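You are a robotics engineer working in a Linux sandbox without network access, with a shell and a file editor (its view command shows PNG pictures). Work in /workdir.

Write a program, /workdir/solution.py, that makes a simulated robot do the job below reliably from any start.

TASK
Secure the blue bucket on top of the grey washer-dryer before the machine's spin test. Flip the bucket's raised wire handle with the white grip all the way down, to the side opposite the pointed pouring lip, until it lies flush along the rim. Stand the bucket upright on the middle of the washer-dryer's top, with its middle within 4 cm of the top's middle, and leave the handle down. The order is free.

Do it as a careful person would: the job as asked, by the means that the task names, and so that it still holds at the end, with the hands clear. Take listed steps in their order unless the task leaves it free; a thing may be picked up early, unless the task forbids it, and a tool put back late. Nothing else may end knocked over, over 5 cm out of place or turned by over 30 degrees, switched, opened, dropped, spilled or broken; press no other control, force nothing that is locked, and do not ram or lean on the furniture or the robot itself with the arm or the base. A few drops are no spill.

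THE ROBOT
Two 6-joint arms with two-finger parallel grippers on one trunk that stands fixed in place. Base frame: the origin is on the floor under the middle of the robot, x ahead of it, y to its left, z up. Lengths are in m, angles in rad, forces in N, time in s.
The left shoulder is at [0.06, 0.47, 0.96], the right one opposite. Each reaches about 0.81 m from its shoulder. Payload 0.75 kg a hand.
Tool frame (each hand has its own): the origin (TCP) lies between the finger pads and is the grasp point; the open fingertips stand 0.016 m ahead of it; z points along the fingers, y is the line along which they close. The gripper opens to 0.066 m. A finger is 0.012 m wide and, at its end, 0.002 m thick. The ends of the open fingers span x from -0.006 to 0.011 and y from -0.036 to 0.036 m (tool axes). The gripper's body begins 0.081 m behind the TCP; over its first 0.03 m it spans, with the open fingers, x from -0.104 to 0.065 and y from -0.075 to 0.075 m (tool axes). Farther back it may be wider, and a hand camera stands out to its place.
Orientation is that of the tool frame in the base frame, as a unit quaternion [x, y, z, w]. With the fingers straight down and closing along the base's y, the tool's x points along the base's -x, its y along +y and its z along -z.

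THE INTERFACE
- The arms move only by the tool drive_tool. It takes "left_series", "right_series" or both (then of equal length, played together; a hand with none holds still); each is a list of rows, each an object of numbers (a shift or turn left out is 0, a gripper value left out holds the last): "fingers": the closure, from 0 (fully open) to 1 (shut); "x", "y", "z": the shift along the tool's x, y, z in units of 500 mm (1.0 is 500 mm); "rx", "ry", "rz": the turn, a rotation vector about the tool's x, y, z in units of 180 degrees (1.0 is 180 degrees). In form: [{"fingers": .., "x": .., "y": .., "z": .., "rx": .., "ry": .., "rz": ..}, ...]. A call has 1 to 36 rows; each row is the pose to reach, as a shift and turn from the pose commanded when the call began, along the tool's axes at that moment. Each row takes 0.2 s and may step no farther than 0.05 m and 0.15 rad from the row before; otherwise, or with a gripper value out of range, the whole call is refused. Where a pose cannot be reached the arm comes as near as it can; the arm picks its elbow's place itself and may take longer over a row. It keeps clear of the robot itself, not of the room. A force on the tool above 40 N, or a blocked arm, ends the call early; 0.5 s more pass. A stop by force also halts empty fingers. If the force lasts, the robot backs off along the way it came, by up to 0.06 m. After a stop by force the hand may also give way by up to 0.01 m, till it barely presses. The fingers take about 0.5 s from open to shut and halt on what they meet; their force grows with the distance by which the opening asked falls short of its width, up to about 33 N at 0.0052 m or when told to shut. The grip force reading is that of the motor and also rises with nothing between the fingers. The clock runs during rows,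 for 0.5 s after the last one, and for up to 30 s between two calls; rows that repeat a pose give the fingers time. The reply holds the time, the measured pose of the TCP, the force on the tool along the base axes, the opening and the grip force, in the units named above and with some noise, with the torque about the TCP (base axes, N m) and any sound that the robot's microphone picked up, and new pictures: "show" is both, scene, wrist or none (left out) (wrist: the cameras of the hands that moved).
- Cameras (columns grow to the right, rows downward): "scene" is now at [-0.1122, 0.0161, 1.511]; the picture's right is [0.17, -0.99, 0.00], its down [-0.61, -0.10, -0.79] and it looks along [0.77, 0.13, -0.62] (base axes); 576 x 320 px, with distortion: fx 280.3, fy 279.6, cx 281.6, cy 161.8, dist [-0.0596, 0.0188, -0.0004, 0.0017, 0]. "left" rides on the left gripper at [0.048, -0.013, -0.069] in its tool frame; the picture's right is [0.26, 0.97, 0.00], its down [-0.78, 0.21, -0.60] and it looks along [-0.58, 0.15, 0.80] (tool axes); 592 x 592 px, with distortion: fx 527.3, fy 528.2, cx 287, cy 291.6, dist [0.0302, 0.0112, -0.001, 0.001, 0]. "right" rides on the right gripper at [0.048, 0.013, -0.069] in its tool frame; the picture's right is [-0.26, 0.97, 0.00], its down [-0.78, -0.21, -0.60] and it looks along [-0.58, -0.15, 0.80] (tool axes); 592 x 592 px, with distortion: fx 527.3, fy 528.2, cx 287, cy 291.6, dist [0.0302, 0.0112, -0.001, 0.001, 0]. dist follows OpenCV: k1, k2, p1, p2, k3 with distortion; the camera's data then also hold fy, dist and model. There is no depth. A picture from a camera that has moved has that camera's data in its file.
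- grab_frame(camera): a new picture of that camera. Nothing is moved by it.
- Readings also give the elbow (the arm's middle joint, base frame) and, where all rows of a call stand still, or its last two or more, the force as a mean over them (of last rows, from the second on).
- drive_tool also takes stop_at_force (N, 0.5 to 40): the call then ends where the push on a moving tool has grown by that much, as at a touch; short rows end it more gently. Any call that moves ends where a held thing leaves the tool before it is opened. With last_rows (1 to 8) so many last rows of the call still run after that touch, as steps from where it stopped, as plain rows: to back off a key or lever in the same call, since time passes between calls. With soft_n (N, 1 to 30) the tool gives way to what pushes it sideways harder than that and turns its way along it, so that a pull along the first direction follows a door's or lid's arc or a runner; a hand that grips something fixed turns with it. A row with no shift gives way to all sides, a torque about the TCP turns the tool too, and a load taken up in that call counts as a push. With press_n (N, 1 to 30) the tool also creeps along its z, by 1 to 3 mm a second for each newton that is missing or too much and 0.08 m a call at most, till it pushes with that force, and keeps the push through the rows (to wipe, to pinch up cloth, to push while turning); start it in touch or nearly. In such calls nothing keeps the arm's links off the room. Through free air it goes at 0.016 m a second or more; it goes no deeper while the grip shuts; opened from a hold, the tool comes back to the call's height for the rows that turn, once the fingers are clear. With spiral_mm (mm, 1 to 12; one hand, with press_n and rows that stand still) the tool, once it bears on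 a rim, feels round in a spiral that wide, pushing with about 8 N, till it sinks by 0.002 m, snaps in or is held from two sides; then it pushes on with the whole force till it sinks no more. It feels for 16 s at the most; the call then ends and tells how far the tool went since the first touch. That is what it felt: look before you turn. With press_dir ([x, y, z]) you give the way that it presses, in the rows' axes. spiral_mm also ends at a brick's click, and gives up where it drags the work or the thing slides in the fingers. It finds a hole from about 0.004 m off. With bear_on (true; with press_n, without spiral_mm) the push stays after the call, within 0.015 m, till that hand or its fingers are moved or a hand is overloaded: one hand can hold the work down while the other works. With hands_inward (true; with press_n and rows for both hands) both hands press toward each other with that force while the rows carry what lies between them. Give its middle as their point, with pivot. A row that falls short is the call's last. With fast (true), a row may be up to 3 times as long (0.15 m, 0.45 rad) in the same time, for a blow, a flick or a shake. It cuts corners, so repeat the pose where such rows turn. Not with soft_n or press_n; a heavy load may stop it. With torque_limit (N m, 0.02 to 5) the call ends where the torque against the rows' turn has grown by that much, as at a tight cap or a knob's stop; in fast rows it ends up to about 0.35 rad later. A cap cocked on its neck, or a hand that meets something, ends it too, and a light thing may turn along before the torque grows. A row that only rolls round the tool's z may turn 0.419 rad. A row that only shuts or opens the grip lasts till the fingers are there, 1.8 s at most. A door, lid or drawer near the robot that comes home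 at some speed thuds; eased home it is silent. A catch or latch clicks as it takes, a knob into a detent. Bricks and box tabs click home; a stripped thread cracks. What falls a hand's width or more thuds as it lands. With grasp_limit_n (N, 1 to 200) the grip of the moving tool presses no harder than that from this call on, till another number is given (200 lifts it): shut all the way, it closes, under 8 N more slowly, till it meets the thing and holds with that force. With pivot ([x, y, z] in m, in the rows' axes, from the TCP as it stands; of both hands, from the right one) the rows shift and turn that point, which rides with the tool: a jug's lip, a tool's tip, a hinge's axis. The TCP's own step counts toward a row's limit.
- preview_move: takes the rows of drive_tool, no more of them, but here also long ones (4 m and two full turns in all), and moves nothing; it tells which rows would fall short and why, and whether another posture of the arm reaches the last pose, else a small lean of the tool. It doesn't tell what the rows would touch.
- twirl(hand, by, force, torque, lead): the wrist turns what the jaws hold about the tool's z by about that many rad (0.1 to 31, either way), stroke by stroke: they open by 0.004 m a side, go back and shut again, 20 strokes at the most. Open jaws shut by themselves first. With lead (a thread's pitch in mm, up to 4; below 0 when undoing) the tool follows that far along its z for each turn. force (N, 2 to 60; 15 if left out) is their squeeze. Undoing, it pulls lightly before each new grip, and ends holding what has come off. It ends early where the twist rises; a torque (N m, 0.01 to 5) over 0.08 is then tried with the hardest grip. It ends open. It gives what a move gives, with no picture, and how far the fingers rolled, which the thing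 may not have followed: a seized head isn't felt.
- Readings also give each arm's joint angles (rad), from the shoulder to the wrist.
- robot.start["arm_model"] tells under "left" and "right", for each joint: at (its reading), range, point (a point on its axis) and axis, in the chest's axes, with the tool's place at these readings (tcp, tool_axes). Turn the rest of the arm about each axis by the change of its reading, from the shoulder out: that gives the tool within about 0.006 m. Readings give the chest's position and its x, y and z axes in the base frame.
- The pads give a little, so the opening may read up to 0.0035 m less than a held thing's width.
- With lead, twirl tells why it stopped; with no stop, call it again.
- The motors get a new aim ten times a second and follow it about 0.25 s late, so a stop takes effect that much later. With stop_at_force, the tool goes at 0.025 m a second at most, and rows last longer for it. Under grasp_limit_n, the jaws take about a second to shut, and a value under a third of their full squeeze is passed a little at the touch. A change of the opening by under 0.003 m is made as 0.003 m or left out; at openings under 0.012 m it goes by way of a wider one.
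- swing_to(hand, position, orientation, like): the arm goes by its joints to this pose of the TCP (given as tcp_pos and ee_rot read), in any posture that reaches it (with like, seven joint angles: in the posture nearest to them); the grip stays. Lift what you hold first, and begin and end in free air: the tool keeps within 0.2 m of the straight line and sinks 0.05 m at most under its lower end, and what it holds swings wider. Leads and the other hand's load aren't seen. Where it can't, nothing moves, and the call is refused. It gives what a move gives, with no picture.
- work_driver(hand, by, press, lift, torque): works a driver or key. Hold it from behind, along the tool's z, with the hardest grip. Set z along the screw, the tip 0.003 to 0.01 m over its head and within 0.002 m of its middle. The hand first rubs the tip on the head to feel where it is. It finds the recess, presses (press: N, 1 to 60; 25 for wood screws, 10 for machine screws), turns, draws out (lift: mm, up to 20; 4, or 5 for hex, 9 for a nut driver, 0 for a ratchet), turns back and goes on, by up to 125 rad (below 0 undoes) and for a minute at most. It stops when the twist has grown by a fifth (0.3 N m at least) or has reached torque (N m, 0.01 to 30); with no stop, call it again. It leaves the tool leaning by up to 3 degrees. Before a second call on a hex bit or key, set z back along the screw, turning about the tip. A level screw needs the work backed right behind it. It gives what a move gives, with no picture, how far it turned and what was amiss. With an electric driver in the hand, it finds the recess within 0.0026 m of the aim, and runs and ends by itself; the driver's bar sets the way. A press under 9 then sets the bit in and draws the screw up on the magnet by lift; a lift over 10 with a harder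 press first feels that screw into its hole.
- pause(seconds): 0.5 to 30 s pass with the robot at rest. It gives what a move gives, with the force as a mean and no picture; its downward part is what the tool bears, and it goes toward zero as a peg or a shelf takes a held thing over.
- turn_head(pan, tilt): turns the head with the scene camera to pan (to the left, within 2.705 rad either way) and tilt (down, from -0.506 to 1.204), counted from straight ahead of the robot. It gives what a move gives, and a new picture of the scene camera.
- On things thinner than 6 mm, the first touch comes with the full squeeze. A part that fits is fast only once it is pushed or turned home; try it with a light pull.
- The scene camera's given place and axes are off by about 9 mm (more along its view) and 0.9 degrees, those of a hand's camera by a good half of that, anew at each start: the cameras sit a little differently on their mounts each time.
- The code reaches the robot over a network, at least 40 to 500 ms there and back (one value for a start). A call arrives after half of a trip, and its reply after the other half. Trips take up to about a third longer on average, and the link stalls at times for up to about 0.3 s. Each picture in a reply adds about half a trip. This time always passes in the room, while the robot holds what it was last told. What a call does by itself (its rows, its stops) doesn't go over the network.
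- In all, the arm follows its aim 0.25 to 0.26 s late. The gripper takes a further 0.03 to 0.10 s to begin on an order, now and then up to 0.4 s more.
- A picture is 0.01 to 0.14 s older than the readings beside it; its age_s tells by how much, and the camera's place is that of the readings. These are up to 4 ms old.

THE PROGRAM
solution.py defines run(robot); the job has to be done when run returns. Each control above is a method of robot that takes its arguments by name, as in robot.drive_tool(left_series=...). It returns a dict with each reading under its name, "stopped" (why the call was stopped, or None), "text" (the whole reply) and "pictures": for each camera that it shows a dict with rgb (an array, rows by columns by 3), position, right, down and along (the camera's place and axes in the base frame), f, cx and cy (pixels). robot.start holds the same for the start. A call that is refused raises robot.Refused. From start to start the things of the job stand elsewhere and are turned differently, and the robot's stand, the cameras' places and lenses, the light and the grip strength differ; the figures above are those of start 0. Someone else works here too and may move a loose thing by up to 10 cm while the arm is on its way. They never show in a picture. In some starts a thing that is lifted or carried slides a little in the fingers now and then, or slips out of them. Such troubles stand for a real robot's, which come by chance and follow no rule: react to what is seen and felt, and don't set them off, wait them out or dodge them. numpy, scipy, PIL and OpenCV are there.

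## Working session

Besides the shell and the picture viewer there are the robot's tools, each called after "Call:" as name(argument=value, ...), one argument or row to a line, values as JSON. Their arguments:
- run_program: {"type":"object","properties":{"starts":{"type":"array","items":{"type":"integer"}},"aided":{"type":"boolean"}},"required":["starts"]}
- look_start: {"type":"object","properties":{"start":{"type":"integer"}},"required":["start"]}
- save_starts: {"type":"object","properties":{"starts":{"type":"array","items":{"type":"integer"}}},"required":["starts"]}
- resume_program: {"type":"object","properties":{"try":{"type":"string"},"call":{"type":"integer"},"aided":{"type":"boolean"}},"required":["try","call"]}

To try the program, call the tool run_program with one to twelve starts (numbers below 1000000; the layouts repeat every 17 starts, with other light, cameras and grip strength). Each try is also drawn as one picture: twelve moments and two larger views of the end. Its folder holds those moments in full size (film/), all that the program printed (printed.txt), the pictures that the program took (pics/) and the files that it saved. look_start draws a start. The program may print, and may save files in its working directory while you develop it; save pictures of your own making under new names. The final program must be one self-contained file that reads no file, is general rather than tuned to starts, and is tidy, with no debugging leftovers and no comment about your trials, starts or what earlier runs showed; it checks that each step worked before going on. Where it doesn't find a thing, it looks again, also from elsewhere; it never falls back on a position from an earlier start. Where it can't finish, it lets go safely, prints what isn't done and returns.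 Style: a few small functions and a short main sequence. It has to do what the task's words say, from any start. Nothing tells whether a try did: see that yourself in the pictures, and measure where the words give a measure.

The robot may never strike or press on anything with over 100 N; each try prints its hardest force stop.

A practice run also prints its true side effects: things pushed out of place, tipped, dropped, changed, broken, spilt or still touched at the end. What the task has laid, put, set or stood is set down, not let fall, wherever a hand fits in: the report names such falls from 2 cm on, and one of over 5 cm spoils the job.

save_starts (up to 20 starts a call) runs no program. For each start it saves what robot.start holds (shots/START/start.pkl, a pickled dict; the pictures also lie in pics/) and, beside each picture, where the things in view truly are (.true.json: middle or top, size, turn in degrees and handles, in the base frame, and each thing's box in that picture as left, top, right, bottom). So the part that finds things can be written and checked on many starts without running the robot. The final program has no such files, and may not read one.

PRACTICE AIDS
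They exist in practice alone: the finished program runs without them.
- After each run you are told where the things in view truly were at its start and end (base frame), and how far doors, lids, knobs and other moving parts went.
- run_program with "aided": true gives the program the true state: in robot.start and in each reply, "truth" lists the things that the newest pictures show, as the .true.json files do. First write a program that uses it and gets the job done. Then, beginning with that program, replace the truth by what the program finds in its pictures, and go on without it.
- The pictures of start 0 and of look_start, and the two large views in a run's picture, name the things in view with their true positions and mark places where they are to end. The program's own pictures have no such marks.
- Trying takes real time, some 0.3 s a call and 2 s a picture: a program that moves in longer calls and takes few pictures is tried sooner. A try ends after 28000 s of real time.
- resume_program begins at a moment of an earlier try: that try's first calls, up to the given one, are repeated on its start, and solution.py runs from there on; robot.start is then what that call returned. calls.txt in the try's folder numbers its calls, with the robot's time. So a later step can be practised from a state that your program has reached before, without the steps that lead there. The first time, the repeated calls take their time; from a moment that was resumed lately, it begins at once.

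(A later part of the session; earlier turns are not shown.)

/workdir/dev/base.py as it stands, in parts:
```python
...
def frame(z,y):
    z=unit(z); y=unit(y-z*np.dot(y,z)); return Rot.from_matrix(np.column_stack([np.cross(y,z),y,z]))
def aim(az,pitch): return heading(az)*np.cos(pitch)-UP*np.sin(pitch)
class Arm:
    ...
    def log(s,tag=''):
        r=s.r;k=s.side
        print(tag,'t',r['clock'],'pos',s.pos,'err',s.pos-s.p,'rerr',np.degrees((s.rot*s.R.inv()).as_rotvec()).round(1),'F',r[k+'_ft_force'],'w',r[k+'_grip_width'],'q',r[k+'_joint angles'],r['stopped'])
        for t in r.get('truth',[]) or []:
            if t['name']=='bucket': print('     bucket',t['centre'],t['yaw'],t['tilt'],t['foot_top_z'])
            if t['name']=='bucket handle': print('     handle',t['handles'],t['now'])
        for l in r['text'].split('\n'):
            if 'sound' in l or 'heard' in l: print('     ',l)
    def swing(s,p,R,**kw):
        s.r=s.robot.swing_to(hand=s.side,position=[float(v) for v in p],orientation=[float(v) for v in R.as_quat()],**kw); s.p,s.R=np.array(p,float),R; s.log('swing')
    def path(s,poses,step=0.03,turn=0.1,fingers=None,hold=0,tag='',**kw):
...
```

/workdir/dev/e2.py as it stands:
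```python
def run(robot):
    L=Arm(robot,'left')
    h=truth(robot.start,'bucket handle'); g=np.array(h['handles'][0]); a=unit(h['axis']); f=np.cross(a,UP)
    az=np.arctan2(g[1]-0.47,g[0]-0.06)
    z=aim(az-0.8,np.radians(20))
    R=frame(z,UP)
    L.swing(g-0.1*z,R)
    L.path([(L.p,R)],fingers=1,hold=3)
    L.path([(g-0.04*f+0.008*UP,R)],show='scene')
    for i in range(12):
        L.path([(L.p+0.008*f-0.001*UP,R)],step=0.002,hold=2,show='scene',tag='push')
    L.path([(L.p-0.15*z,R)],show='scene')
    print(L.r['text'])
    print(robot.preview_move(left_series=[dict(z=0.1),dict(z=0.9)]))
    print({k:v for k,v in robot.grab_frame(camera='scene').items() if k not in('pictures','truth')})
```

```bash
cd /workdir; cat > dev/data.py <<'EOF'
import pickle,json,numpy as np,glob,os
TOP={}
def load(s):
    d=pickle.load(open(f'/workdir/shots/{s}/start.pkl','rb'));T={}
    for c in ['left','right','scene']:
        for t in json.load(open(f'/workdir/shots/{s}/pics/000_{c}.true.json'))['things']: T[t['name']]=t
    if 'grey washer-dryer program dial' in T: top=np.array(T['grey washer-dryer program dial']['pivot'][:2])+[0.312,-0.121]
    else: top=np.array(T['white washer soap drawer']['centre'][:2])+[0.228,0.683]
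    return d,np.array(T['bucket']['centre'][:2]),np.radians(T['bucket']['yaw']),top
def starts(): return sorted(int(os.path.basename(p)) for p in glob.glob('/workdir/shots/*'))
def picture(path):
    import cv2
    p=json.load(open(path[:-4]+'.json'));p={k:(np.array(v) if isinstance(v,list) else v) for k,v in p.items()};p['rgb']=cv2.imread(path)[...,::-1].copy();return p
EOF
cat > dev/shape.py <<'EOF'
import numpy as np,cv2
from data import *
from scipy.spatial.transform import Rotation as Rot
from scipy.ndimage import map_coordinates
from scipy.optimize import least_squares
np.set_printoptions(precision=4,suppress=True,linewidth=200)
def proj(p,P,e):
    A=np.array([p['right'],p['down'],p['along']])@Rot.from_rotvec(e[3:6]).as_matrix().T
    q=(P-p['position']-e[:3])@A.T;x,y=q[...,0]/q[...,2],q[...,1]/q[...,2];k1,k2,p1,p2,k3=p['dist'];r=x*x+y*y;g=1+r*(k1+r*(k2+r*k3))
    return np.stack([p['cx']+p['f']*(x*g+2*p1*x*y+p2*(r+2*x*x)),p['cy']+p['fy']*(y*g+2*p2*x*y+p1*(r+2*y*y))],-1)
def U(v): return v/np.linalg.norm(v,axis=-1,keepdims=True)
def H(a): return np.stack([np.cos(a),np.sin(a),0*a],-1)
UP=np.array([0,0,1.])
def model(p,c,yaw,top,S,sel=None):
    R,tube,r0,r1,lip,lw,lz,hx,hy=S
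    c=np.r_[c,0.852];eye=p['position']
    a=np.radians(np.arange(-180,180,3.));b=np.exp(-(a/lw)**2)
    rim=c+H(a+yaw+np.pi/2)*(R+lip*b)[:,None]+UP*(0.265-tube+lz*b)[:,None]
    t=U(np.roll(rim,-1,0)-np.roll(rim,1,0));n=U(np.cross(t,eye-rim));P=[rim+tube*n];N=[n]
    v=eye-c;az=np.arctan2(v[1],v[0]);k=(r1-r0)/0.265;h=np.arccos((r0+k*v[2])/np.hypot(*v[:2]))
    z=np.linspace(0.02,0.18,16)[:,None]
    for s in(-1,1):
        d=H(np.array(az+s*h));P.append(c+d*(r0+k*z)+UP*z);N.append(np.tile(U(d-k*UP),(16,1)))
    aa=az+np.linspace(-h,h,24)*0.9;q=c+H(aa)*r0;P.append(q);N.append(U(np.cross(H(aa+np.pi/2),eye-q)))
    u=np.linspace(-0.92,0.92,24)[:,None]
    for i in range(4):
        d=H(np.array(i*np.pi/2));t=np.cross(UP,d);q=np.r_[top,0.852]+(d+u*t)*[hx,hy,0];P.append(q);N.append(U(np.cross(t,eye-q)))
    return np.vstack(P),np.vstack(N)
def edges(p,P,N,e,reach):
    u=proj(p,P,e);n=U(proj(p,P+N*1e-3,e)-u);s=np.arange(-reach-2,reach+2.01,0.25)
    q=u[:,None]+n[:,None]*s[:,None];im=cv2.GaussianBlur(p['rgb'].astype(np.float32),(0,0),0.7)
    pr=np.stack([map_coordinates(im[...,k],[q[...,1],q[...,0]],order=3,mode='nearest') for k in range(3)],-1)
    L=pr@[.4,.5,.1];g=np.gradient(L,axis=1);g[176:]*=-1;g[:,:8]=0;g[:,-8:]=0
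    i=g.argmax(1).clip(8,len(s)-9);r=np.arange(len(u));a,b=pr[r,i-8],pr[r,i+8]
    bl=lambda c:(c[:,2]-c[:,0])/(c[:,2]+c[:,0]+10)
    ok=np.where(r<176,(bl(a)>0.15)&(bl(b)<0.12),(bl(a)<.1)&(bl(b)<.1))&(g[r,i]>0.7)&(i>8)&(i<len(s)-9)
    d=s[i]+0.25*0.5*(g[r,i-1]-g[r,i+1])/(g[r,i-1]-2*g[r,i]+g[r,i+1]-1e-9)
    return u+n*d[:,None],n,ok
D=[load(s) for s in starts()]
S=np.array([0.127,0.005,0.09,0.122,0.012,0.25,0,0.25,0.2675]);E=np.zeros((len(D),7))
def res(i,S,e,M):
    d,c,yaw,top=D[i];p=d['pictures']['scene'];P,N=model(p,c,yaw,top,S);m,n,ok=M
    return (((proj(p,P,e)-m)*n).sum(1)+e[6]*np.where(np.arange(len(m))<176,1,-1))[ok]
for reach in (9,5,3,2,2,2):
    Ms=[]
    for i,(d,c,yaw,top) in enumerate(D):
        p=d['pictures']['scene'];M=edges(p,*model(p,c,yaw,top,S),E[i],reach);Ms.append(M)
        E[i]=least_squares(lambda e:np.r_[res(i,S,e,M),0.4*e/[.006,.006,.006,.01,.01,.01,.2]],E[i],loss='cauchy',f_scale=reach/5,x_scale=[.006,.006,.006,.01,.01,.01,.2]).x
    if reach<=3:
        def f(x):
            return np.concatenate([np.r_[res(i,x[:9],x[9+7*i:16+7*i],Ms[i]),0.4*x[9+7*i:16+7*i]/[.006,.006,.006,.01,.01,.01,.2]] for i in range(len(D))])
        from scipy.sparse import lil_matrix
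        ns=[M[2].sum()+7 for M in Ms];J=lil_matrix((sum(ns),9+7*len(D)));J[:,:9]=1;o=0
        for i,n in enumerate(ns): J[o:o+n,9+7*i:16+7*i]=1;o+=n
        r=least_squares(f,np.r_[S,E.ravel()],jac_sparsity=J,loss='cauchy',f_scale=0.4,x_scale='jac',max_nfev=15);S=r.x[:9];E=r.x[9:].reshape(-1,7);print(S,np.median(abs(r.fun)))
print(E.mean(0),E.std(0),abs(E).max(0))
# error of the grip's place that stays after tilt and height are known
err=np.array([e[:2]+e[5]*np.array([-(c[1]),c[0]+0.11]) for e,(d,c,yaw,top) in zip(E,D)]);print(err.std(0),abs(err).max(0))
A=np.full((len(D),272),np.nan)
for i in range(len(D)): A[i,Ms[i][2]]=res(i,S,E[i],Ms[i])
print(np.nanmedian(A,0).round(1))
np.save('E.npy',E)
print(sorted(set(tuple(d[3].round(3)) for d in D)))
EOF
cd dev; time python3 shape.py
```

```text
[ 0.1264  0.0046  0.0902  0.1288  0.0097  0.2465 -0.      0.2491  0.268 ] 0.2558433112623201
[0.1261 0.0047 0.0909 0.1284 0.0093 0.2493 0.0002 0.2492 0.2682] 0.15653518694734647
[0.1259 0.0048 0.0914 0.128  0.0089 0.2535 0.0004 0.2492 0.2684] 0.13200488552975553
[0.1257 0.0049 0.0919 0.1278 0.0083 0.2575 0.0008 0.2491 0.2686] 0.13063344991635029
[ 0.0715 -0.0002 -0.0241 -0.005   0.0301  0.0179 -1.1284] [0.0164 0.0095 0.0104 0.0136 0.0194 0.0154 0.2297] [0.1143 0.0276 0.0433 0.0421 0.0911 0.0478 1.4986]
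[0.0161 0.0114] [0.1114 0.0376]
[-0.1 -0.2 -0.1 -0.1  0.   0.1  0.1  0.1  0.1  0.1  0.1  0.2  0.1  0.1  0.1  0.  -0.  -0.  -0.  -0.  -0.1 -0.1 -0.1 -0.1 -0.1 -0.1 -0.1 -0.1 -0.  -0.1 -0.1 -0.  -0.   0.   0.   0.   0.   0.   0.
  0.1  0.1  0.1  0.1  0.1  0.1  0.1  0.1  0.   0.  -0.  -0.  -0.1 -0.   0.  -0.  -0.  -0.   0.   0.   0.   0.   0.   0.  -0.  -0.  -0.  -0.  -0.1 -0.   0.   0.   0.   0.1  0.1  0.1  0.1  0.   0.
  0.  -0.1 -0.1 -0.2 -0.4 -0.1 -0.1 -0.  -0.1 -0.2 -0.1 -0.1 -0.2 -0.2 -0.4 -0.1 -0.   0.  -0.   0.  -0.  -0.1  0.   0.   0.   0.1  0.1  0.   0.   0.1  0.1  0.1  0.3  0.1 -0.   0.  -0.  -0.  -0.3
 -0.1 -0.1 -0.  -0.1 -0.1  0.   0.  -0.1 -0.1 -0.1 -0.1 -0.1 -0.1 -0.   0.   0.1  0.1  0.3  0.2 -0.3 -0.2 -0.3 -0.2 -0.2 -0.1 -0.2 -0.1 -0.1 -0.   0.   0.   0.1  0.1  0.1  0.1  0.1  0.4  0.7  0.8
  0.9  0.9  1.1  1.2  1.3  1.3  1.4  1.4  nan  1.2  1.5  1.3  1.1  0.8  0.9  0.9  0.8  0.7  0.4  0.1  0.1 -0.3 -0.2 -0.2 -0.2  nan  nan  nan  nan  nan  nan  nan  nan  nan  nan -0.4 -0.3 -0.3 -0.1
 -0.1  0.   0.1  0.2  0.2  0.1  0.1  0.1  0.1  0.   0.1  0.  -0.  -0.  -0.  -0.  -0.  -0.  -0.  -0.  -0.1 -0.1 -0.1 -0.1 -0.  -0.   0.  -0.   0.   nan  nan  nan  nan  nan  nan  nan  nan  nan  nan
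  nan  nan  nan  nan  nan  nan  nan  nan  nan  nan  nan  nan  nan  nan  nan  nan  nan  nan  nan  nan -0.7 -0.4 -0.2  0.1  0.2  0.4 -0.3 -0.2 -0.3 -0.2 -0.4 -0.2 -0.1  0.   0.1  0.2  0.2  0.4]
[(np.float64(0.601), np.float64(0.015)), (np.float64(0.601), np.float64(0.115)), (np.float64(0.601), np.float64(0.165)), (np.float64(0.601), np.float64(0.215)), (np.float64(0.601), np.float64(0.265)), (np.float64(0.651), np.float64(0.165)), (np.float64(0.651), np.float64(0.215))]/workdir/dev/shape.py:61: RuntimeWarning: All-NaN slice encountered
  print(np.nanmedian(A,0).round(1))

real	0m44.057s
user	0m43.335s
sys	0m0.668s
```

```bash
cd /workdir/dev; sed -n '1,/^D=/p' shape.py > shape0.py; cat > ov.py <<'EOF'
from shape0 import *
S=np.array([0.127,0.005,0.09,0.122,0.012,0.25,0,0.25,0.2675])
ims=[]
for i in (0,3,15):
    d,c,yaw,top=D[i];p=d['pictures']['scene'];P,N=model(p,c,yaw,top,S);u=proj(p,P,np.zeros(6))
    im=cv2.resize(p['rgb'],None,fx=2.5,fy=2.5,interpolation=cv2.INTER_CUBIC)
    for q in u: cv2.circle(im,tuple(((q+.5)*2.5).astype(int)),1,(255,0,0),-1)
    x,y=(u.mean(0)*2.5).astype(int);ims.append(im[y-200:y+250,x-320:x+230])
cv2.imwrite('m0.png',np.hstack(ims)[...,::-1])
EOF
python3 ov.py
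```

```text
(no output)
```

View /workdir/dev/m0.png

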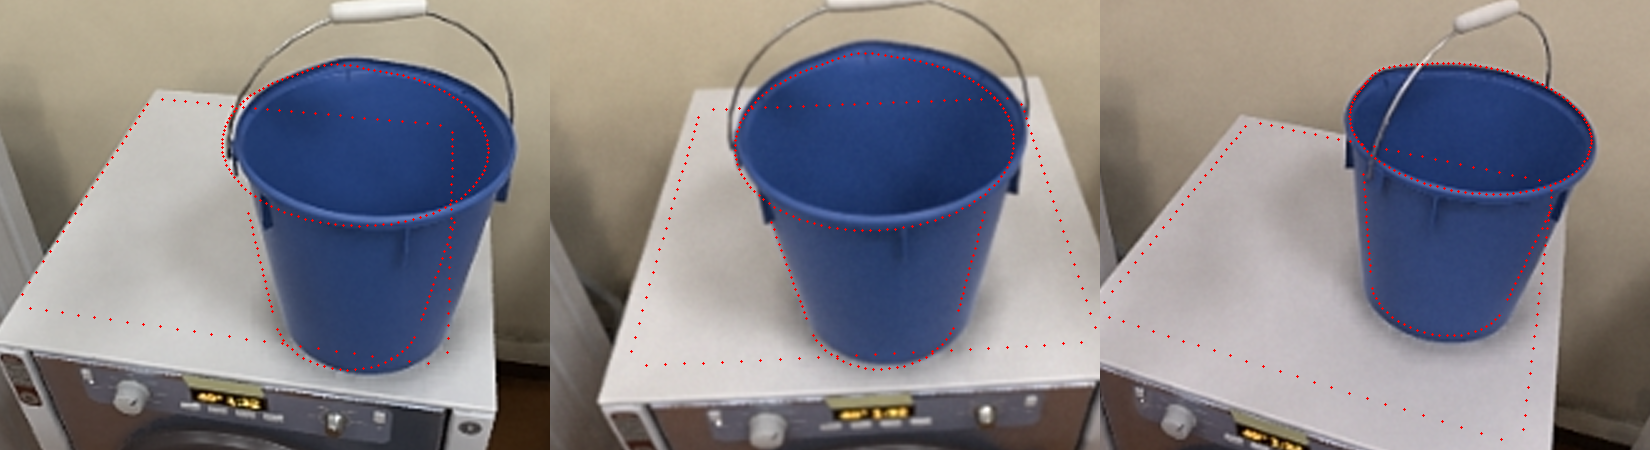

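```bash
cd /workdir/dev; python3 - <<'EOF'
s=open('shape.py').read()
s=s.replace("R,tube,r0,r1,lip,lw,lz,hx,hy=S","R,tube,r0,r1,lip,lw,lz,hx,hy,ox,oy=S;top=top+[ox,oy]")
s=s.replace("S=np.array([0.127,0.005,0.09,0.122,0.012,0.25,0,0.25,0.2675])","S=np.array([0.131,0.005,0.098,0.128,0.01,0.25,0,0.295,0.2975,-0.015,0])")
s=s.replace("x[:9]","x[:11]").replace("9+7*","11+7*").replace("16+7*","18+7*").replace("J[:,:9]","J[:,:11]").replace("r.x[9:]","r.x[11:]").replace("(9,5,3,2,2,2)","(12,9,5,3,2,2,2,2,2)")
open('shape.py','w').write(s)
EOF
python3 shape.py 2>/dev/null
```

```text
[ 0.1309  0.0052  0.0971  0.1327  0.0091  0.2592  0.0006  0.2959  0.2971 -0.0159  0.0001] 0.1345836087062886
[ 0.1308  0.0056  0.0973  0.1329  0.0087  0.2584  0.001   0.2963  0.2971 -0.0156  0.0001] 0.1118776303240788
[ 0.1307  0.0059  0.0976  0.133   0.0085  0.2581  0.0011  0.2966  0.2971 -0.0154  0.0001] 0.10774282543879038
[ 0.1306  0.0061  0.0978  0.1331  0.0085  0.2585  0.0012  0.2968  0.2971 -0.0153  0.0001] 0.10348172067237116
[ 0.1305  0.0064  0.098   0.1332  0.0085  0.2584  0.0012  0.2969  0.297  -0.0153  0.0001] 0.10088186372592983
[ 0.1305  0.0066  0.0982  0.1333  0.0084  0.2587  0.0012  0.2971  0.297  -0.0153  0.0001] 0.09886328790143428
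[ 0.007   0.0008 -0.0023  0.0004  0.0073  0.0011  0.4146] [0.0064 0.0049 0.0065 0.0087 0.0106 0.0097 0.0659] [0.0202 0.0124 0.0152 0.0211 0.037  0.0217 0.552 ]
[0.0067 0.0068] [0.0236 0.0177]
[-0.1 -0.2 -0.2 -0.1 -0.1 -0.1  0.   0.   0.   0.   0.   0.  -0.   0.  -0.   0.   0.  -0.  -0.  -0.  -0.  -0.1 -0.1 -0.  -0.  -0.  -0.  -0.  -0.  -0.1  0.1 -0.   0.   0.  -0.   0.   0.1  0.1  0.1
  0.1  0.1  0.1  0.1  0.1  0.1  0.1  0.1  0.1  0.1  0.   0.  -0.  -0.   0.   0.   0.1  0.1  0.1  0.  -0.  -0.  -0.  -0.  -0.  -0.  -0.  -0.1 -0.1 -0.1 -0.1 -0.1 -0.1 -0.1 -0.1 -0.  -0.  -0.  -0.
 -0.  -0.  -0.1 -0.  -0.  -0.   0.   0.1  0.1  0.1  0.1  0.   0.1  0.   0.   0.   0.   0.1 -0.   0.   0.1  0.   0.1  0.1  0.1  0.2  0.1  0.   0.   0.1  0.1  0.1  0.1  0.  -0.   0.  -0.  -0.  -0.1
 -0.1 -0.1 -0.2  0.3  0.2  0.1  0.1 -0.  -0.  -0.1 -0.1 -0.1 -0.  -0.   0.1  0.1  0.2  0.2  0.2  0.1  0.1  0.  -0.1 -0.1 -0.1 -0.2 -0.2 -0.1 -0.1 -0.1 -0.1 -0.1  0.   0.1  0.1 -0.1 -0.2 -0.3 -0.2
 -0.1 -0.   0.1  0.1  0.2  0.2  0.2  0.2  0.2  0.2  0.2  0.1  0.1  0.   0.  -0.  -0.1 -0.2 -0.2 -0.  -0.   0.  -0.   0.1 -0.   nan  nan  nan  nan  nan  nan  nan  nan  nan  nan -0.2  0.1  0.  -0.
 -0.   0.   0.   0.   0.   0.1  0.1  0.1  0.   0.   0.  -0.   0.   0.   0.  -0.  -0.  -0.  -0.  -0.  -0.1 -0.1 -0.1  0.  -0.  -0.  -0.  -0.  -0.  -2.   0.4 -0.8 -1.7 -0.7 -1.5 -1.6  0.1 -1.6 -1.9
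  0.1  0.1  0.1  0.1 -2.  -2.  -2.1 -2.1 -2.  -2.1 -2.1 -2.1 -0.   0.4 -0.  -0.1 -0.1 -0.1  0.   0.   0.  -0.   0.  -0.   0.   0.   0.   0.   0.   0.1  0.   0.   0.1  0.1  0.1  0.  -0.   0.1]
[(np.float64(0.601), np.float64(0.015)), (np.float64(0.601), np.float64(0.115)), (np.float64(0.601), np.float64(0.165)), (np.float64(0.601), np.float64(0.215)), (np.float64(0.601), np.float64(0.265)), (np.float64(0.651), np.float64(0.165)), (np.float64(0.651), np.float64(0.215))]
```

```bash
cd /workdir; cat > dev/kin.py <<'EOF'
UPPER,BEND,FORE,HAND=np.hypot(0.3,0.05955),np.arctan2(0.05955,0.3),0.3,0.2
def fk(q,side):
    s=-1 if side=='left' else 1
    B=Rot.from_euler('z',s*q[0]);R=B*Rot.from_euler('y',q[1]+q[2])*Rot.from_euler('ZYZ',[s*q[3],q[4],s*q[5]])
    d=lambda a:np.array([np.sin(a),0,np.cos(a)])
    return np.array([0.06,-s*0.47,0.96])+B.apply(UPPER*d(q[1]+BEND)+FORE*d(q[1]+q[2]))+R.apply([0,0,HAND]),R
def ik(p,R,side):
    s=-1 if side=='left' else 1
    w=p-R.apply([0,0,HAND])-[0.06,-s*0.47,0.96];d=np.linalg.norm(w);yaw=np.arctan2(w[1],w[0])
    e=np.arccos(np.clip((d*d-UPPER**2-FORE**2)/(2*UPPER*FORE),-1,1))
    a=np.arccos(w[2]/d)-np.arctan2(FORE*np.sin(e),UPPER+FORE*np.cos(e))
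    x=(Rot.from_euler('ZY',[yaw,a+e]).inv()*R).as_euler('ZYZ')
    return np.array([s*yaw,a-BEND,e+BEND,s*x[0],x[1],s*x[2]])
EOF
cat > dev/e3.py <<'EOF'
def run(robot):
    rng=np.random.default_rng(0);out=[]
    for side,s in(('left',1),('right',-1)):
        L=Arm(robot,side);L.log=lambda t='':None
        z=aim(-0.1*s,np.radians(20));p0=np.array([0.55,0.42*s,1.27])
        L.swing(p0,frame(z,UP*s))
        for i in range(30 if s>0 else 15):
            p=p0+rng.uniform(-1,1,3)*[0.08,0.05,0.03];R=frame(aim(rng.uniform(-.4,.4),rng.uniform(.3,.45)),UP*s)
            q0=np.delete(L.r[side+'_joint angles'],2);pre=ik(p+0.1*(L.p-p),R*Rot.from_rotvec(0.1*(R.inv()*L.R).as_rotvec()),side)
            L.path([(p,R)],step=0.015,turn=0.06,hold=1)
            q=np.delete(L.r[side+'_joint angles'],2);qc=ik(p,R,side)
            out.append(np.r_[s,qc,ik(L.pos,L.rot,side),q,qc-pre,fk(q,side)[0]-L.pos])
    np.save('lag.npy',out)
EOF
cat dev/base.py dev/kin.py dev/e3.py > solution.py
```

```text
(no output)
```

Call:
run_program(
  starts=[3,9,14],
  aided=true,
)

```text
start 3: the program ran to its end; ended at 105 s after 47 calls; force stops 0; side effects: none; picture: runs/006_start3/film.png
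truly, at the start (base frame, m): bucket handle middle [0.421, -0.006, 1.23], turned to 0.0 degrees (shut 93.0, open -93.0); bucket middle [0.421, -0.006, 0.984], turned -84.0 degrees; slim washer power button middle [0.326, 0.679, 0.801], slid to -0.0 (shut 0.0, open 0.002); masking tape strip middle [0.318, -0.678, 0.792], turned -90.0 degrees; slim washer prewash button middle [0.326, 0.713, 0.799], slid to -0.0 (shut 0.0, open 0.002); white washer soap drawer middle [0.373, -0.668, 0.77], slid to 0.0 (shut 0.0, open 0.17)
truly, at the end (base frame, m): bucket handle middle [0.421, -0.006, 1.23], turned to 0.0 degrees (shut 93.0, open -93.0); bucket middle [0.421, -0.006, 0.984], turned -84.0 degrees
truly, parts that move: bucket handle turns from 93 (shut) to -93 (open) degrees: 0 at the start, 0 to 0 on the way, 0 at the end; slim washer power button slides from 0 (shut) to 2 (open) mm: -0 at the start, -0 to -0 on the way, -0 at the end; slim washer prewash button slides from 0 (shut) to 2 (open) mm: -0 at the start, -0 to -0 on the way, -0 at the end; white washer soap drawer slides from 0 (shut) to 170 (open) mm: 0 at the start, 0 to 0 on the way, 0 at the end

start 9: the program ran to its end; ended at 118 s after 47 calls; force stops 0; side effects: none; picture: runs/006_start9/film.png
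truly, at the start (base frame, m): bucket handle middle [0.422, 0.023, 1.23], turned to 0.0 degrees (shut 93.0, open -93.0); bucket middle [0.422, 0.023, 0.984], turned 72.0 degrees; masking tape strip middle [0.318, -0.528, 0.792], turned -90.0 degrees; white washer soap drawer middle [0.373, -0.518, 0.77], slid to 0.0 (shut 0.0, open 0.17); grey washer-dryer program dial middle [0.277, 0.286, 0.797], turned to 45.0 degrees (shut 0.0, open 315.0); masking tape strip middle [0.288, 0.171, 0.831], turned -90.0 degrees
truly, at the end (base frame, m): bucket handle middle [0.422, 0.023, 1.23], turned to 0.0 degrees (shut 93.0, open -93.0); bucket middle [0.422, 0.023, 0.984], turned 72.0 degrees
truly, parts that move: bucket handle turns from 93 (shut) to -93 (open) degrees: 0 at the start, 0 to 0 on the way, 0 at the end; white washer soap drawer slides from 0 (shut) to 170 (open) mm: 0 at the start, 0 to 0 on the way, 0 at the end; grey washer-dryer program dial turns from 0 (shut) to 315 (open) degrees: 45 at the start, 45 to 45 on the way, 45 at the end

start 14: the program ran to its end; ended at 104 s after 47 calls; force stops 0; side effects: none; picture: runs/006_start14/film.png
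truly, at the start (base frame, m): bucket handle middle [0.531, 0.041, 1.23], turned to 0.0 degrees (shut 93.0, open -93.0); bucket middle [0.531, 0.041, 0.984], turned -41.0 degrees; masking tape strip middle [0.318, -0.578, 0.792], turned -90.0 degrees; white washer soap drawer middle [0.373, -0.568, 0.77], slid to 0.0 (shut 0.0, open 0.17); grey washer-dryer program dial middle [0.277, 0.236, 0.797], turned to 45.0 degrees (shut 0.0, open 315.0)
truly, at the end (base frame, m): bucket handle middle [0.531, 0.041, 1.23], turned to 0.0 degrees (shut 93.0, open -93.0); bucket middle [0.531, 0.041, 0.984], turned -41.0 degrees
truly, parts that move: bucket handle turns from 93 (shut) to -93 (open) degrees: 0 at the start, 0 to 0 on the way, 0 at the end; white washer soap drawer slides from 0 (shut) to 170 (open) mm: 0 at the start, 0 to 0 on the way, 0 at the end; grey washer-dryer program dial turns from 0 (shut) to 315 (open) degrees: 45 at the start, 45 to 45 on the way, 45 at the end
```

```bash
cd /workdir; python3 - <<'EOF'
import numpy as np,glob
np.set_printoptions(precision=4,suppress=True,linewidth=200)
for f in sorted(glob.glob('runs/*/lag.npy')):
    A=np.load(f);print(f,'fk err',A[:,25:].mean(0),A[:,25:].std(0))
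    for s in(1,-1):
        B=A[A[:,0]==s];lag=B[:,1:7]-B[:,7:13];d=B[:,19:25]
        for sg in(1,-1):
            m=sg*d>0.005;L=np.where(m,lag,np.nan);print(s,sg,np.nanmean(L,0),np.nanstd(L,0))
    print('ik-q',(A[:,7:13]-A[:,13:19]).std(0))
EOF
```

```text
runs/006_start14/lag.npy fk err [ 0.0002 -0.     -0.0001] [0.0002 0.0004 0.0003]
1 1 [ 0.0025 -0.0014  0.0031  0.0017  0.0012  0.0051] [0.0017 0.0026 0.0038 0.0066 0.0045 0.0056]
1 -1 [-0.0025 -0.0345 -0.0149 -0.0068 -0.0074  0.0003] [0.0019 0.0039 0.005  0.0063 0.0044 0.0065]
-1 1 [ 0.0036 -0.0004  0.0008  0.0068  0.0024  0.0032] [0.0013 0.0016 0.0018 0.004  0.0035 0.0051]
-1 -1 [-0.0034 -0.0312 -0.0162 -0.0035 -0.0092 -0.005 ] [0.0006 0.0028 0.0043 0.0074 0.0021 0.0025]
ik-q [0.0009 0.0008 0.0012 0.0021 0.0014 0.0021]
runs/006_start3/lag.npy fk err [ 0.0002 -0.0001 -0.0001] [0.0002 0.0003 0.0004]
1 1 [0.0032 0.     0.0051 0.0025 0.0022 0.0066] [0.0019 0.0024 0.0053 0.0052 0.0041 0.0076]
1 -1 [-0.0026 -0.0358 -0.0161 -0.0058 -0.0104 -0.0018] [0.0021 0.0027 0.0057 0.0085 0.0022 0.0052]
-1 1 [ 0.0022 -0.0007  0.0017  0.0069  0.0019  0.0043] [0.0029 0.003  0.0035 0.01   0.0025 0.0079]
-1 -1 [-0.0032 -0.0314 -0.0138 -0.004  -0.0134 -0.005 ] [0.0036 0.0019 0.0036 0.0073 0.001  0.0108]
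ik-q [0.001  0.0009 0.0014 0.0023 0.0015 0.0022]
runs/006_start9/lag.npy fk err [ 0.0002  0.     -0.0001] [0.0002 0.0004 0.0004]
1 1 [ 0.0036 -0.0023  0.0009  0.0043  0.0002  0.0065] [0.0025 0.0034 0.0045 0.0055 0.004  0.0043]
1 -1 [-0.0016 -0.0333 -0.0143 -0.007  -0.0077 -0.0018] [0.0019 0.0033 0.0046 0.0063 0.0031 0.0049]
-1 1 [ 0.0038 -0.0018 -0.0011  0.009   0.0025  0.0064] [0.0015 0.0022 0.0022 0.0085 0.0025 0.0042]
-1 -1 [-0.0044 -0.0265 -0.0169 -0.0064 -0.006  -0.0068] [0.0032 0.0014 0.0032 0.0051 0.0004 0.0074]
ik-q [0.001  0.001  0.0013 0.002  0.0017 0.0021]
```

Call:
save_starts(
  starts=[37,38,39,40,41,42,43,44,45,46,47,48,49,50,51,54,57,60,71,74],
)

```text
shots/37: start.pkl, pics/000_scene.true.json, pics/000_right.true.json, pics/000_left.true.json
shots/38: start.pkl, pics/000_scene.true.json, pics/000_right.true.json, pics/000_left.true.json
shots/39: start.pkl, pics/000_scene.true.json, pics/000_right.true.json, pics/000_left.true.json
shots/40: start.pkl, pics/000_scene.true.json, pics/000_right.true.json, pics/000_left.true.json
shots/41: start.pkl, pics/000_scene.true.json, pics/000_right.true.json, pics/000_left.true.json
shots/42: start.pkl, pics/000_scene.true.json, pics/000_right.true.json, pics/000_left.true.json
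shots/43: start.pkl, pics/000_scene.true.json, pics/000_right.true.json, pics/000_left.true.json
shots/44: start.pkl, pics/000_scene.true.json, pics/000_right.true.json, pics/000_left.true.json
shots/45: start.pkl, pics/000_scene.true.json, pics/000_right.true.json, pics/000_left.true.json
shots/46: start.pkl, pics/000_scene.true.json, pics/000_right.true.json, pics/000_left.true.json
shots/47: start.pkl, pics/000_scene.true.json, pics/000_right.true.json, pics/000_left.true.json
shots/48: start.pkl, pics/000_scene.true.json, pics/000_right.true.json, pics/000_left.true.json
shots/49: start.pkl, pics/000_scene.true.json, pics/000_right.true.json, pics/000_left.true.json
shots/50: start.pkl, pics/000_scene.true.json, pics/000_right.true.json, pics/000_left.true.json
shots/51: start.pkl, pics/000_scene.true.json, pics/000_right.true.json, pics/000_left.true.json
shots/54: start.pkl, pics/000_scene.true.json, pics/000_right.true.json, pics/000_left.true.json
shots/57: start.pkl, pics/000_scene.true.json, pics/000_right.true.json, pics/000_left.true.json
shots/60: start.pkl, pics/000_scene.true.json, pics/000_right.true.json, pics/000_left.true.json
shots/71: start.pkl, pics/000_scene.true.json, pics/000_right.true.json, pics/000_left.true.json
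shots/74: start.pkl, pics/000_scene.true.json, pics/000_right.true.json, pics/000_left.true.json
```

```bash
cd /workdir/dev; cat > wire.py <<'EOF'
from shape0 import *
E=np.load('E.npy');ims=[]
for i in (0,3,9,17,20,26):
    d,c,yaw,top=D[i];p=d['pictures']['scene']
    s,h=np.meshgrid(np.arange(-0.17,0.17,0.00066667),np.arange(0.17,-0.03,-0.00066667))
    P=np.r_[c,1.097]+s[...,None]*H(np.array(yaw))+h[...,None]*UP
    u=proj(p,P,E[i]).astype(np.float32);im=cv2.remap(p['rgb'],u[...,0],u[...,1],cv2.INTER_CUBIC)
    for t in np.radians(np.arange(-90,91,6)):
        cv2.circle(im,(int((0.17+0.143*np.sin(t))*1500),int((0.17-0.148*np.cos(t))*1500)),1,(255,0,0),-1)
    ims.append(im)
fr=[]
for i in (0,3,9):
    d,c,yaw,top=D[i];p=d['pictures']['scene']
    s,h=np.meshgrid(np.linspace(0.33,-0.33,ims[0].shape[1]),np.arange(0.02,-0.04,-0.0005))
    P=np.r_[top+[-0.312,0],0.852]+s[...,None]*np.array([0,1,0])+h[...,None]*UP
    u=proj(p,P,E[i]).astype(np.float32);im=cv2.remap(p['rgb'],u[...,0],u[...,1],cv2.INTER_CUBIC);im[40,::8]=(255,0,0);fr.append(im)
cv2.imwrite('m0.png',np.vstack([np.hstack(ims[:3]),np.hstack(ims[3:]),np.hstack(fr)])[...,::-1])
EOF
python3 wire.py
```

```text
(no output)
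```

View /workdir/dev/m0.png

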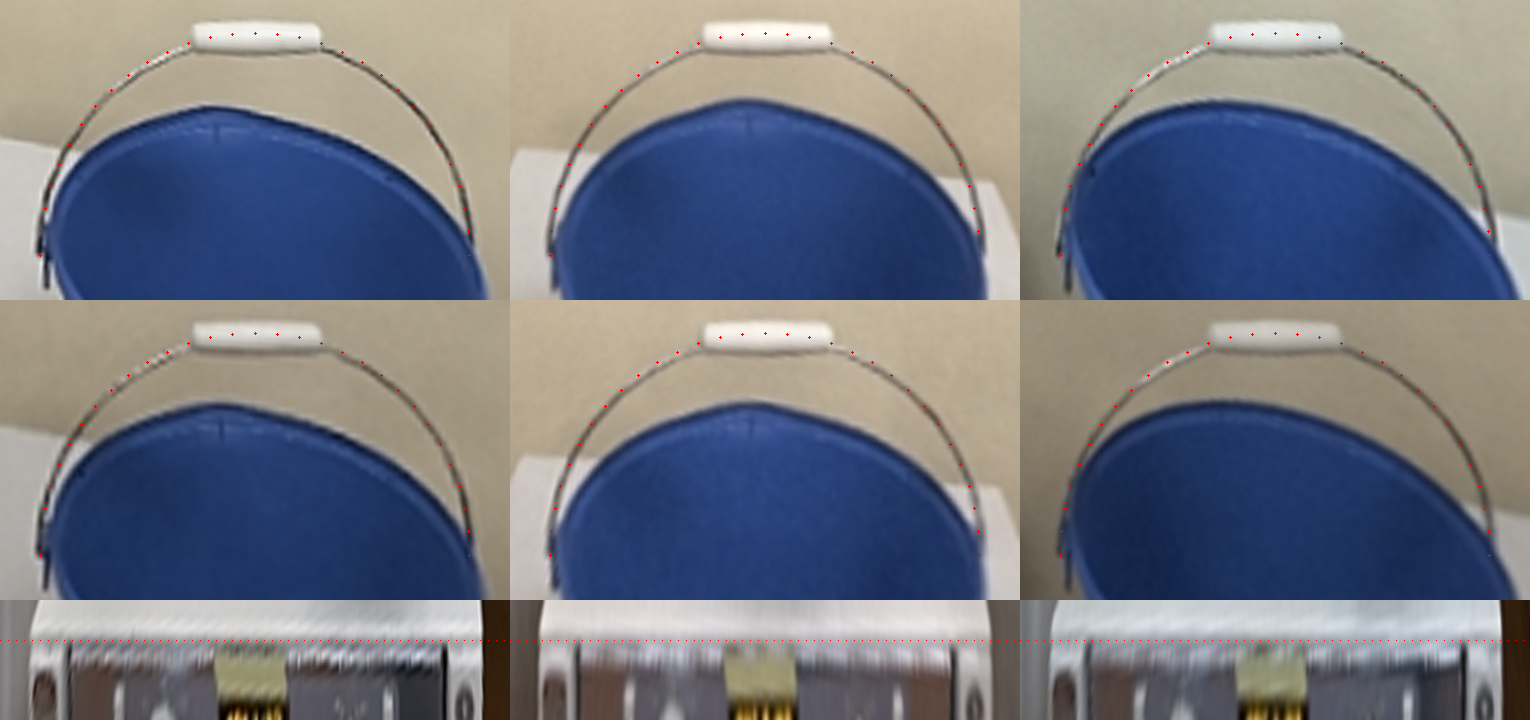

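```bash
cd /workdir/dev; cat > see.py <<'EOF'
"""Stands the blue bucket on the middle of the washer-dryer and flips its handle down."""
from collections import namedtuple

import cv2
import numpy as np
from scipy.ndimage import map_coordinates, uniform_filter1d
from scipy.spatial.transform import Rotation

UP = np.array([0.0, 0.0, 1.0])

# Sizes of the things (m). The bucket's heights count from its foot.
TOP_Z, TOP_HALF = 0.852, 0.297
HEIGHT, FOOT_R, TAPER, RIM_R, BEAD_R = 0.265, 0.097, 0.133, 0.1305, 0.0055
LIP_OUT, LIP_SPREAD = 0.0085, 0.26
PIVOT_Z, WIRE_R, GRIP_HALF = 0.245, 0.145, 0.043
DOWN = np.radians(93)

# foot: middle of the base; side: heading opposite the lip; handle: its angle toward that side.
Bucket = namedtuple("Bucket", "foot side handle")


class Failed(Exception):
    """A step did not work out."""


def unit(v):
    return v / np.linalg.norm(v, axis=-1, keepdims=True)


def heading(angle):
    return np.stack([np.cos(angle), np.sin(angle), np.zeros_like(angle)], -1)


def wrap(angle):
    return (angle + np.pi) % (2 * np.pi) - np.pi


def rotation(vector):
    return Rotation.from_rotvec(vector).as_matrix()


def handle_points(bucket, arc):
    """Points of the handle, arc (rad) along it from the middle of the grip."""
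    out = heading(bucket.side) * np.sin(bucket.handle) + UP * np.cos(bucket.handle)
    along = WIRE_R * np.sin(arc)
    rise = np.where(np.abs(along) < GRIP_HALF, WIRE_R, WIRE_R * np.cos(arc))
    return (bucket.foot + PIVOT_Z * UP + np.multiply.outer(rise, out)
            + np.multiply.outer(along, heading(bucket.side + np.pi / 2)))


# ---------------------------------------------------------------- seeing

class View:
    """A picture of the scene camera; mount is the camera's shift and turn off its given pose."""

    def __init__(self, picture, mount):
        self.picture, self.mount = picture, mount
        self.eye = np.array(picture["position"])
        self.axes = np.array([picture[name] for name in ("right", "down", "along")])
        self.rgb = cv2.GaussianBlur(np.asarray(picture["rgb"], np.float32), (0, 0), 0.7)
        red, _, blue = cv2.split(self.rgb)
        self.grey = self.rgb.mean(axis=2)
        self.blueness = (blue - red) / (blue + red + 20)

    def project(self, points):
        local = (points - self.eye) @ self.axes.T - self.mount[:3]
        local = local @ rotation(self.mount[3:])
        x, y = local[..., 0] / local[..., 2], local[..., 1] / local[..., 2]
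        lens = self.picture
        k1, k2, p1, p2, k3 = lens["dist"]
        r2 = x * x + y * y
        gain = 1 + r2 * (k1 + r2 * (k2 + r2 * k3))
        u = x * gain + 2 * p1 * x * y + p2 * (r2 + 2 * x * x)
        v = y * gain + 2 * p2 * x * y + p1 * (r2 + 2 * y * y)
        return np.stack([lens["cx"] + lens["f"] * u, lens["cy"] + lens["fy"] * v], -1)


def sample(image, pixels):
    return map_coordinates(image, [pixels[..., 1], pixels[..., 0]], order=1, mode="nearest")


def bucket_outline(eye, foot, lean=(0.0, 0.0), lip=None):
    """Points where the bucket's outline may run as seen from eye, and their outward normals."""
    around = np.radians(np.arange(0, 360, 3))
    bump = 0 * around if lip is None else LIP_OUT * np.exp(-(wrap(around - lip) / LIP_SPREAD) ** 2)
    tilt = rotation([*lean, 0.0])
    eye = (eye - foot) @ tilt
    rim = heading(around) * (RIM_R + bump)[:, None] + (HEIGHT - BEAD_R) * UP
    rim_out = unit(np.cross(heading(around + np.pi / 2), eye - rim))
    facing = np.arctan2(eye[1], eye[0])
    span = np.arccos(np.clip((FOOT_R + TAPER * eye[2]) / np.hypot(*eye[:2]), -1, 1))
    flank = heading(facing + np.repeat([-span, span], 16))
    height = np.tile(np.linspace(0.02, 0.17, 16), 2)[:, None]
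    wall = flank * (FOOT_R + TAPER * height) + height * UP
    base = FOOT_R * heading(facing + span * np.linspace(-0.9, 0.9, 24))
    base_out = unit(np.cross(np.cross(UP, base), eye - base))
    points = np.vstack([rim + BEAD_R * rim_out, wall, base])
    return foot + points @ tilt.T, np.vstack([rim_out, flank - TAPER * UP, base_out]) @ tilt.T


def top_outline(eye, x, y, yaw):
    """Points on the edges of the square top, and their outward normals as seen from eye."""
    out = heading(yaw + np.repeat(np.arange(4), 24) * np.pi / 2)
    along = np.cross(UP, out)
    points = [x, y, TOP_Z] + TOP_HALF * (out + np.tile(np.linspace(-0.94, 0.94, 24), 4)[:, None] * along)
    return points, unit(np.cross(along, eye - points))


def find_edges(view, outline, reach, blue):
    """The edge of a blue or a light thing within reach (px) of each point: pixel, normal, found."""
    points, normals = outline
    pixels = view.project(points)
    out = unit(view.project(points + 0.001 * normals) - pixels)
    steps = np.arange(-reach - 2.5, reach + 2.6, 0.5)
    line = pixels[:, None] + out[:, None] * steps[:, None]
    grey, blueness = sample(view.grey, line), sample(view.blueness, line)
    slope = np.gradient(grey, axis=1) * (1 if blue else -1)
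    before, here, after = slope[:, 4:-6], slope[:, 5:-5], slope[:, 6:-4]
    fitting = ((blueness[:, :-10] > 0.17) == blue) & (blueness[:, 10:] < 0.17)
    peak = here * (fitting & (here >= before) & (here > after) & (here > 1.0))
    rows, first = np.arange(len(points)), np.argmax(peak >= 0.5 * peak.max(1, keepdims=True), axis=1)
    fine = 0.25 * (after - before) / np.maximum(2 * here - before - after, 1e-6)
    offset = steps[5:-5][first] + np.clip(fine[rows, first], -0.5, 0.5)
    return pixels + out * offset[:, None], out, peak[rows, first] > 0


def fit_outlines(view, model, guess, spread, reaches):
    """Fits model(x), a list of (outline, is blue), to the picture's edges.

    Returns x and, for each outline, how many of its points then lie on an edge."""
    x, spread = np.array(guess, float), np.array(spread)

    def misfits(values):
        return [np.where(found, ((view.project(outline[0]) - pixels) * out).sum(1), 1e3)
                for (outline, _), (pixels, out, found) in zip(model(values), edges)]

    for reach in reaches:
        edges = [find_edges(view, outline, reach, blue) for outline, blue in model(x)]
        for _ in range(3):
            error = np.concatenate(misfits(x))
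            slopes = np.array([np.concatenate(misfits(x + nudge)) - error
                               for nudge in 1e-3 * np.diag(spread)]) / 1e-3
            weighted = slopes / (1 + (5 * error / reach) ** 2)
            x += spread * np.linalg.solve(weighted @ slopes.T + np.eye(len(x)),
                                          (guess - x) / spread - weighted @ error)
    return x, [np.exp(-(error / 0.7) ** 2).sum() for error in misfits(x)]


def rough_foot(view):
    """Where the largest blue patch would stand on the top."""
    mask = cv2.morphologyEx(np.uint8(view.blueness > 0.25), cv2.MORPH_CLOSE, np.ones((5, 5), np.uint8))
    count, _, stats, middles = cv2.connectedComponentsWithStats(mask)
    if count < 2 or stats[1:, cv2.CC_STAT_AREA].max() < 1500:
        raise Failed("the bucket is not in sight")
    u, v = middles[1 + stats[1:, cv2.CC_STAT_AREA].argmax()]
    lens = view.picture
    ray = np.array([u - lens["cx"], v - lens["cy"], lens["f"]]) @ view.axes
    waist = 0.62 * HEIGHT
    return view.eye + ray * (TOP_Z + waist - view.eye[2]) / ray[2] - waist * UP


def rough_top(view, foot):
    """The light square of the top's size round the bucket's foot: x, y, yaw."""
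    size = 60
    ticks = np.arange(-size, size + 1) * 2 * TOP_HALF / size
    best = (-np.inf,)
    for yaw in np.radians(np.arange(-45, 45, 3)):
        grid = foot + ticks[:, None, None] * heading(yaw) + ticks[:, None] * heading(yaw + np.pi / 2)
        pixels = view.project(grid)
        plan = np.where(sample(view.blueness, pixels) > 0.25, np.nan, np.log(sample(view.rgb[..., 2], pixels) + 10))
        scores = []
        for image in (plan, plan.T):
            step = np.nan_to_num(np.clip(np.gradient(image, axis=0), -0.08, 0.08))
            line = uniform_filter1d(step, size, axis=1)[:, size // 2:-size // 2]
            scores.append(line[:-size] - line[size:])
        score = scores[0] + scores[1].T
        row, column = np.unravel_index(score.argmax(), score.shape)
        best = max(best, (score.max(), *grid[row + size // 2, column + size // 2, :2], yaw))
    return best[1:]


def survey(view):
    """Finds the middle of the top under the bucket, and sets the view's mount by the two."""
    foot = rough_foot(view)

    def model(x):
        view.mount = x[:6]
        return [(top_outline(view.eye, *x[6:9]), False),
                (bucket_outline(view.eye, np.r_[x[9:], TOP_Z]), True)]

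    guess = np.r_[np.zeros(6), rough_top(view, foot), foot[:2]]
    x, support = fit_outlines(view, model, guess, [0.005] * 3 + [0.01] * 3 + [0.1] * 5, (12, 8, 5, 3, 3))
    view.support = support
    if min(support) < 30:
        raise Failed("the washer-dryer's top is not in sight")
    return np.r_[x[6:8], TOP_Z]


def track(view, foot, lip=None, hanging=False):
    """The bucket near foot: its foot, its lean and the number of edge points that bear them out."""
    def model(x):
        return [(bucket_outline(view.eye, x[:3], x[3:], lip), True)]

    spread = [0.05, 0.05] + ([0.015, 0.06, 0.06] if hanging else [0.0005, 0.003, 0.003])
    x, (support,) = fit_outlines(view, model, np.r_[foot, 0, 0], spread, (16, 8, 4, 3))
    return x[:3], x[3:], support


def handle_evidence(view, bucket, maps):
    """How well a light grip and a thin wire show where this bucket's handle would be."""
    arc = np.radians(np.arange(-87, 88, 3))
    points = handle_points(bucket, arc)
    sight = points + unit(view.eye - points) * np.linspace(0, 0.3, 31)[:, None, None] - bucket.foot
    hidden = ((sight[..., 2] < HEIGHT + 0.003) & (np.hypot(sight[..., 0], sight[..., 1]) < RIM_R + 0.008)).any(0)
    pixels = view.project(points)
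    on_grip = np.abs(WIRE_R * np.sin(arc)) < GRIP_HALF
    return np.where(on_grip, 2 * sample(maps[0], pixels), sample(maps[1], pixels))[~hidden].sum()


def find_handle(view, foot):
    """The bucket whose handle fits the picture best; its side may still be out by half a turn."""
    def stands_out(image, operation, size):
        return cv2.morphologyEx(image, operation, cv2.getStructuringElement(cv2.MORPH_ELLIPSE, (size, size)))

    light = np.log(view.rgb.min(axis=2) + 20)
    grip = stands_out(light, cv2.MORPH_TOPHAT, 17)
    wire = np.maximum(stands_out(light, cv2.MORPH_TOPHAT, 5), stands_out(light, cv2.MORPH_BLACKHAT, 5))
    maps = [cv2.GaussianBlur(np.minimum(m / 0.2, 1), (0, 0), 0.8) - 0.45 for m in (grip, wire)]
    options = [Bucket(foot, side, handle) for side in np.radians(np.arange(0, 360, 2))
               for handle in (*np.radians([0, 2, 4, 6, 8, 10]), DOWN)]
    view.scores = np.array([handle_evidence(view, bucket, maps) for bucket in options]).reshape(180, -1)
    return options[view.scores.argmax()]


def find_bucket(view):
    """The standing bucket, with the side that is opposite its lip."""
    foot, _, support = track(view, rough_foot(view))
    if support < 40:
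        raise Failed("the bucket is not seen standing upright")
    bucket = find_handle(view, foot)
    turned = Bucket(foot, bucket.side + np.pi, -bucket.handle)
    (foot_a, _, as_is), (foot_b, _, other_way) = (track(view, foot, b.side + np.pi) for b in (bucket, turned))
    view.lip = (support, as_is, other_way)
    return bucket._replace(foot=foot_a) if as_is > other_way else turned._replace(foot=foot_b)
EOF
cat > tsee.py <<'EOF'
import sys,time
from see import *
from data import *
np.set_printoptions(precision=1,suppress=True,linewidth=200)
A=[]
for s in starts():
    d,c,yaw,top=load(s);t=time.time()
    v=View(d['pictures']['scene'],np.zeros(6));m=survey(v);b=find_bucket(v);t=time.time()-t
    f,l,su=track(v,b.foot,b.side+np.pi,True)
    a=np.r_[(m[:2]-top)*1e3,(b.foot[:2]-c)*1e3,np.degrees(wrap(b.side-yaw+np.pi/2)),np.degrees(b.handle),v.support,v.lip[0],abs(v.lip[1]-v.lip[2]),v.scores.max(),v.scores[:,-1].max(),(f-b.foot)*1e3,np.degrees(l),t];A.append(a)
    if len(sys.argv)>1 or abs(a[4])>6: print(s,a)
A=np.array(A);print('top2 foot2 yaw handle sup2 sup lipgap hs hdown hang3 lean2 t');print(np.array([A.mean(0),A.std(0),A.min(0),A.max(0)]));print('rel',(A[:,:2]-A[:,2:4]).mean(0),(A[:,:2]-A[:,2:4]).std(0))
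EOF
python3 tsee.py
```

```text
Traceback (most recent call last):
  File "/workdir/dev/tsee.py", line 8, in <module>
    v=View(d['pictures']['scene'],np.zeros(6));m=survey(v);b=find_bucket(v);t=time.time()-t
                                                 ~~~~~~^^^
  File "/workdir/dev/see.py", line 195, in survey
    raise Failed("the washer-dryer's top is not in sight")
see.Failed: the washer-dryer's top is not in sight
```

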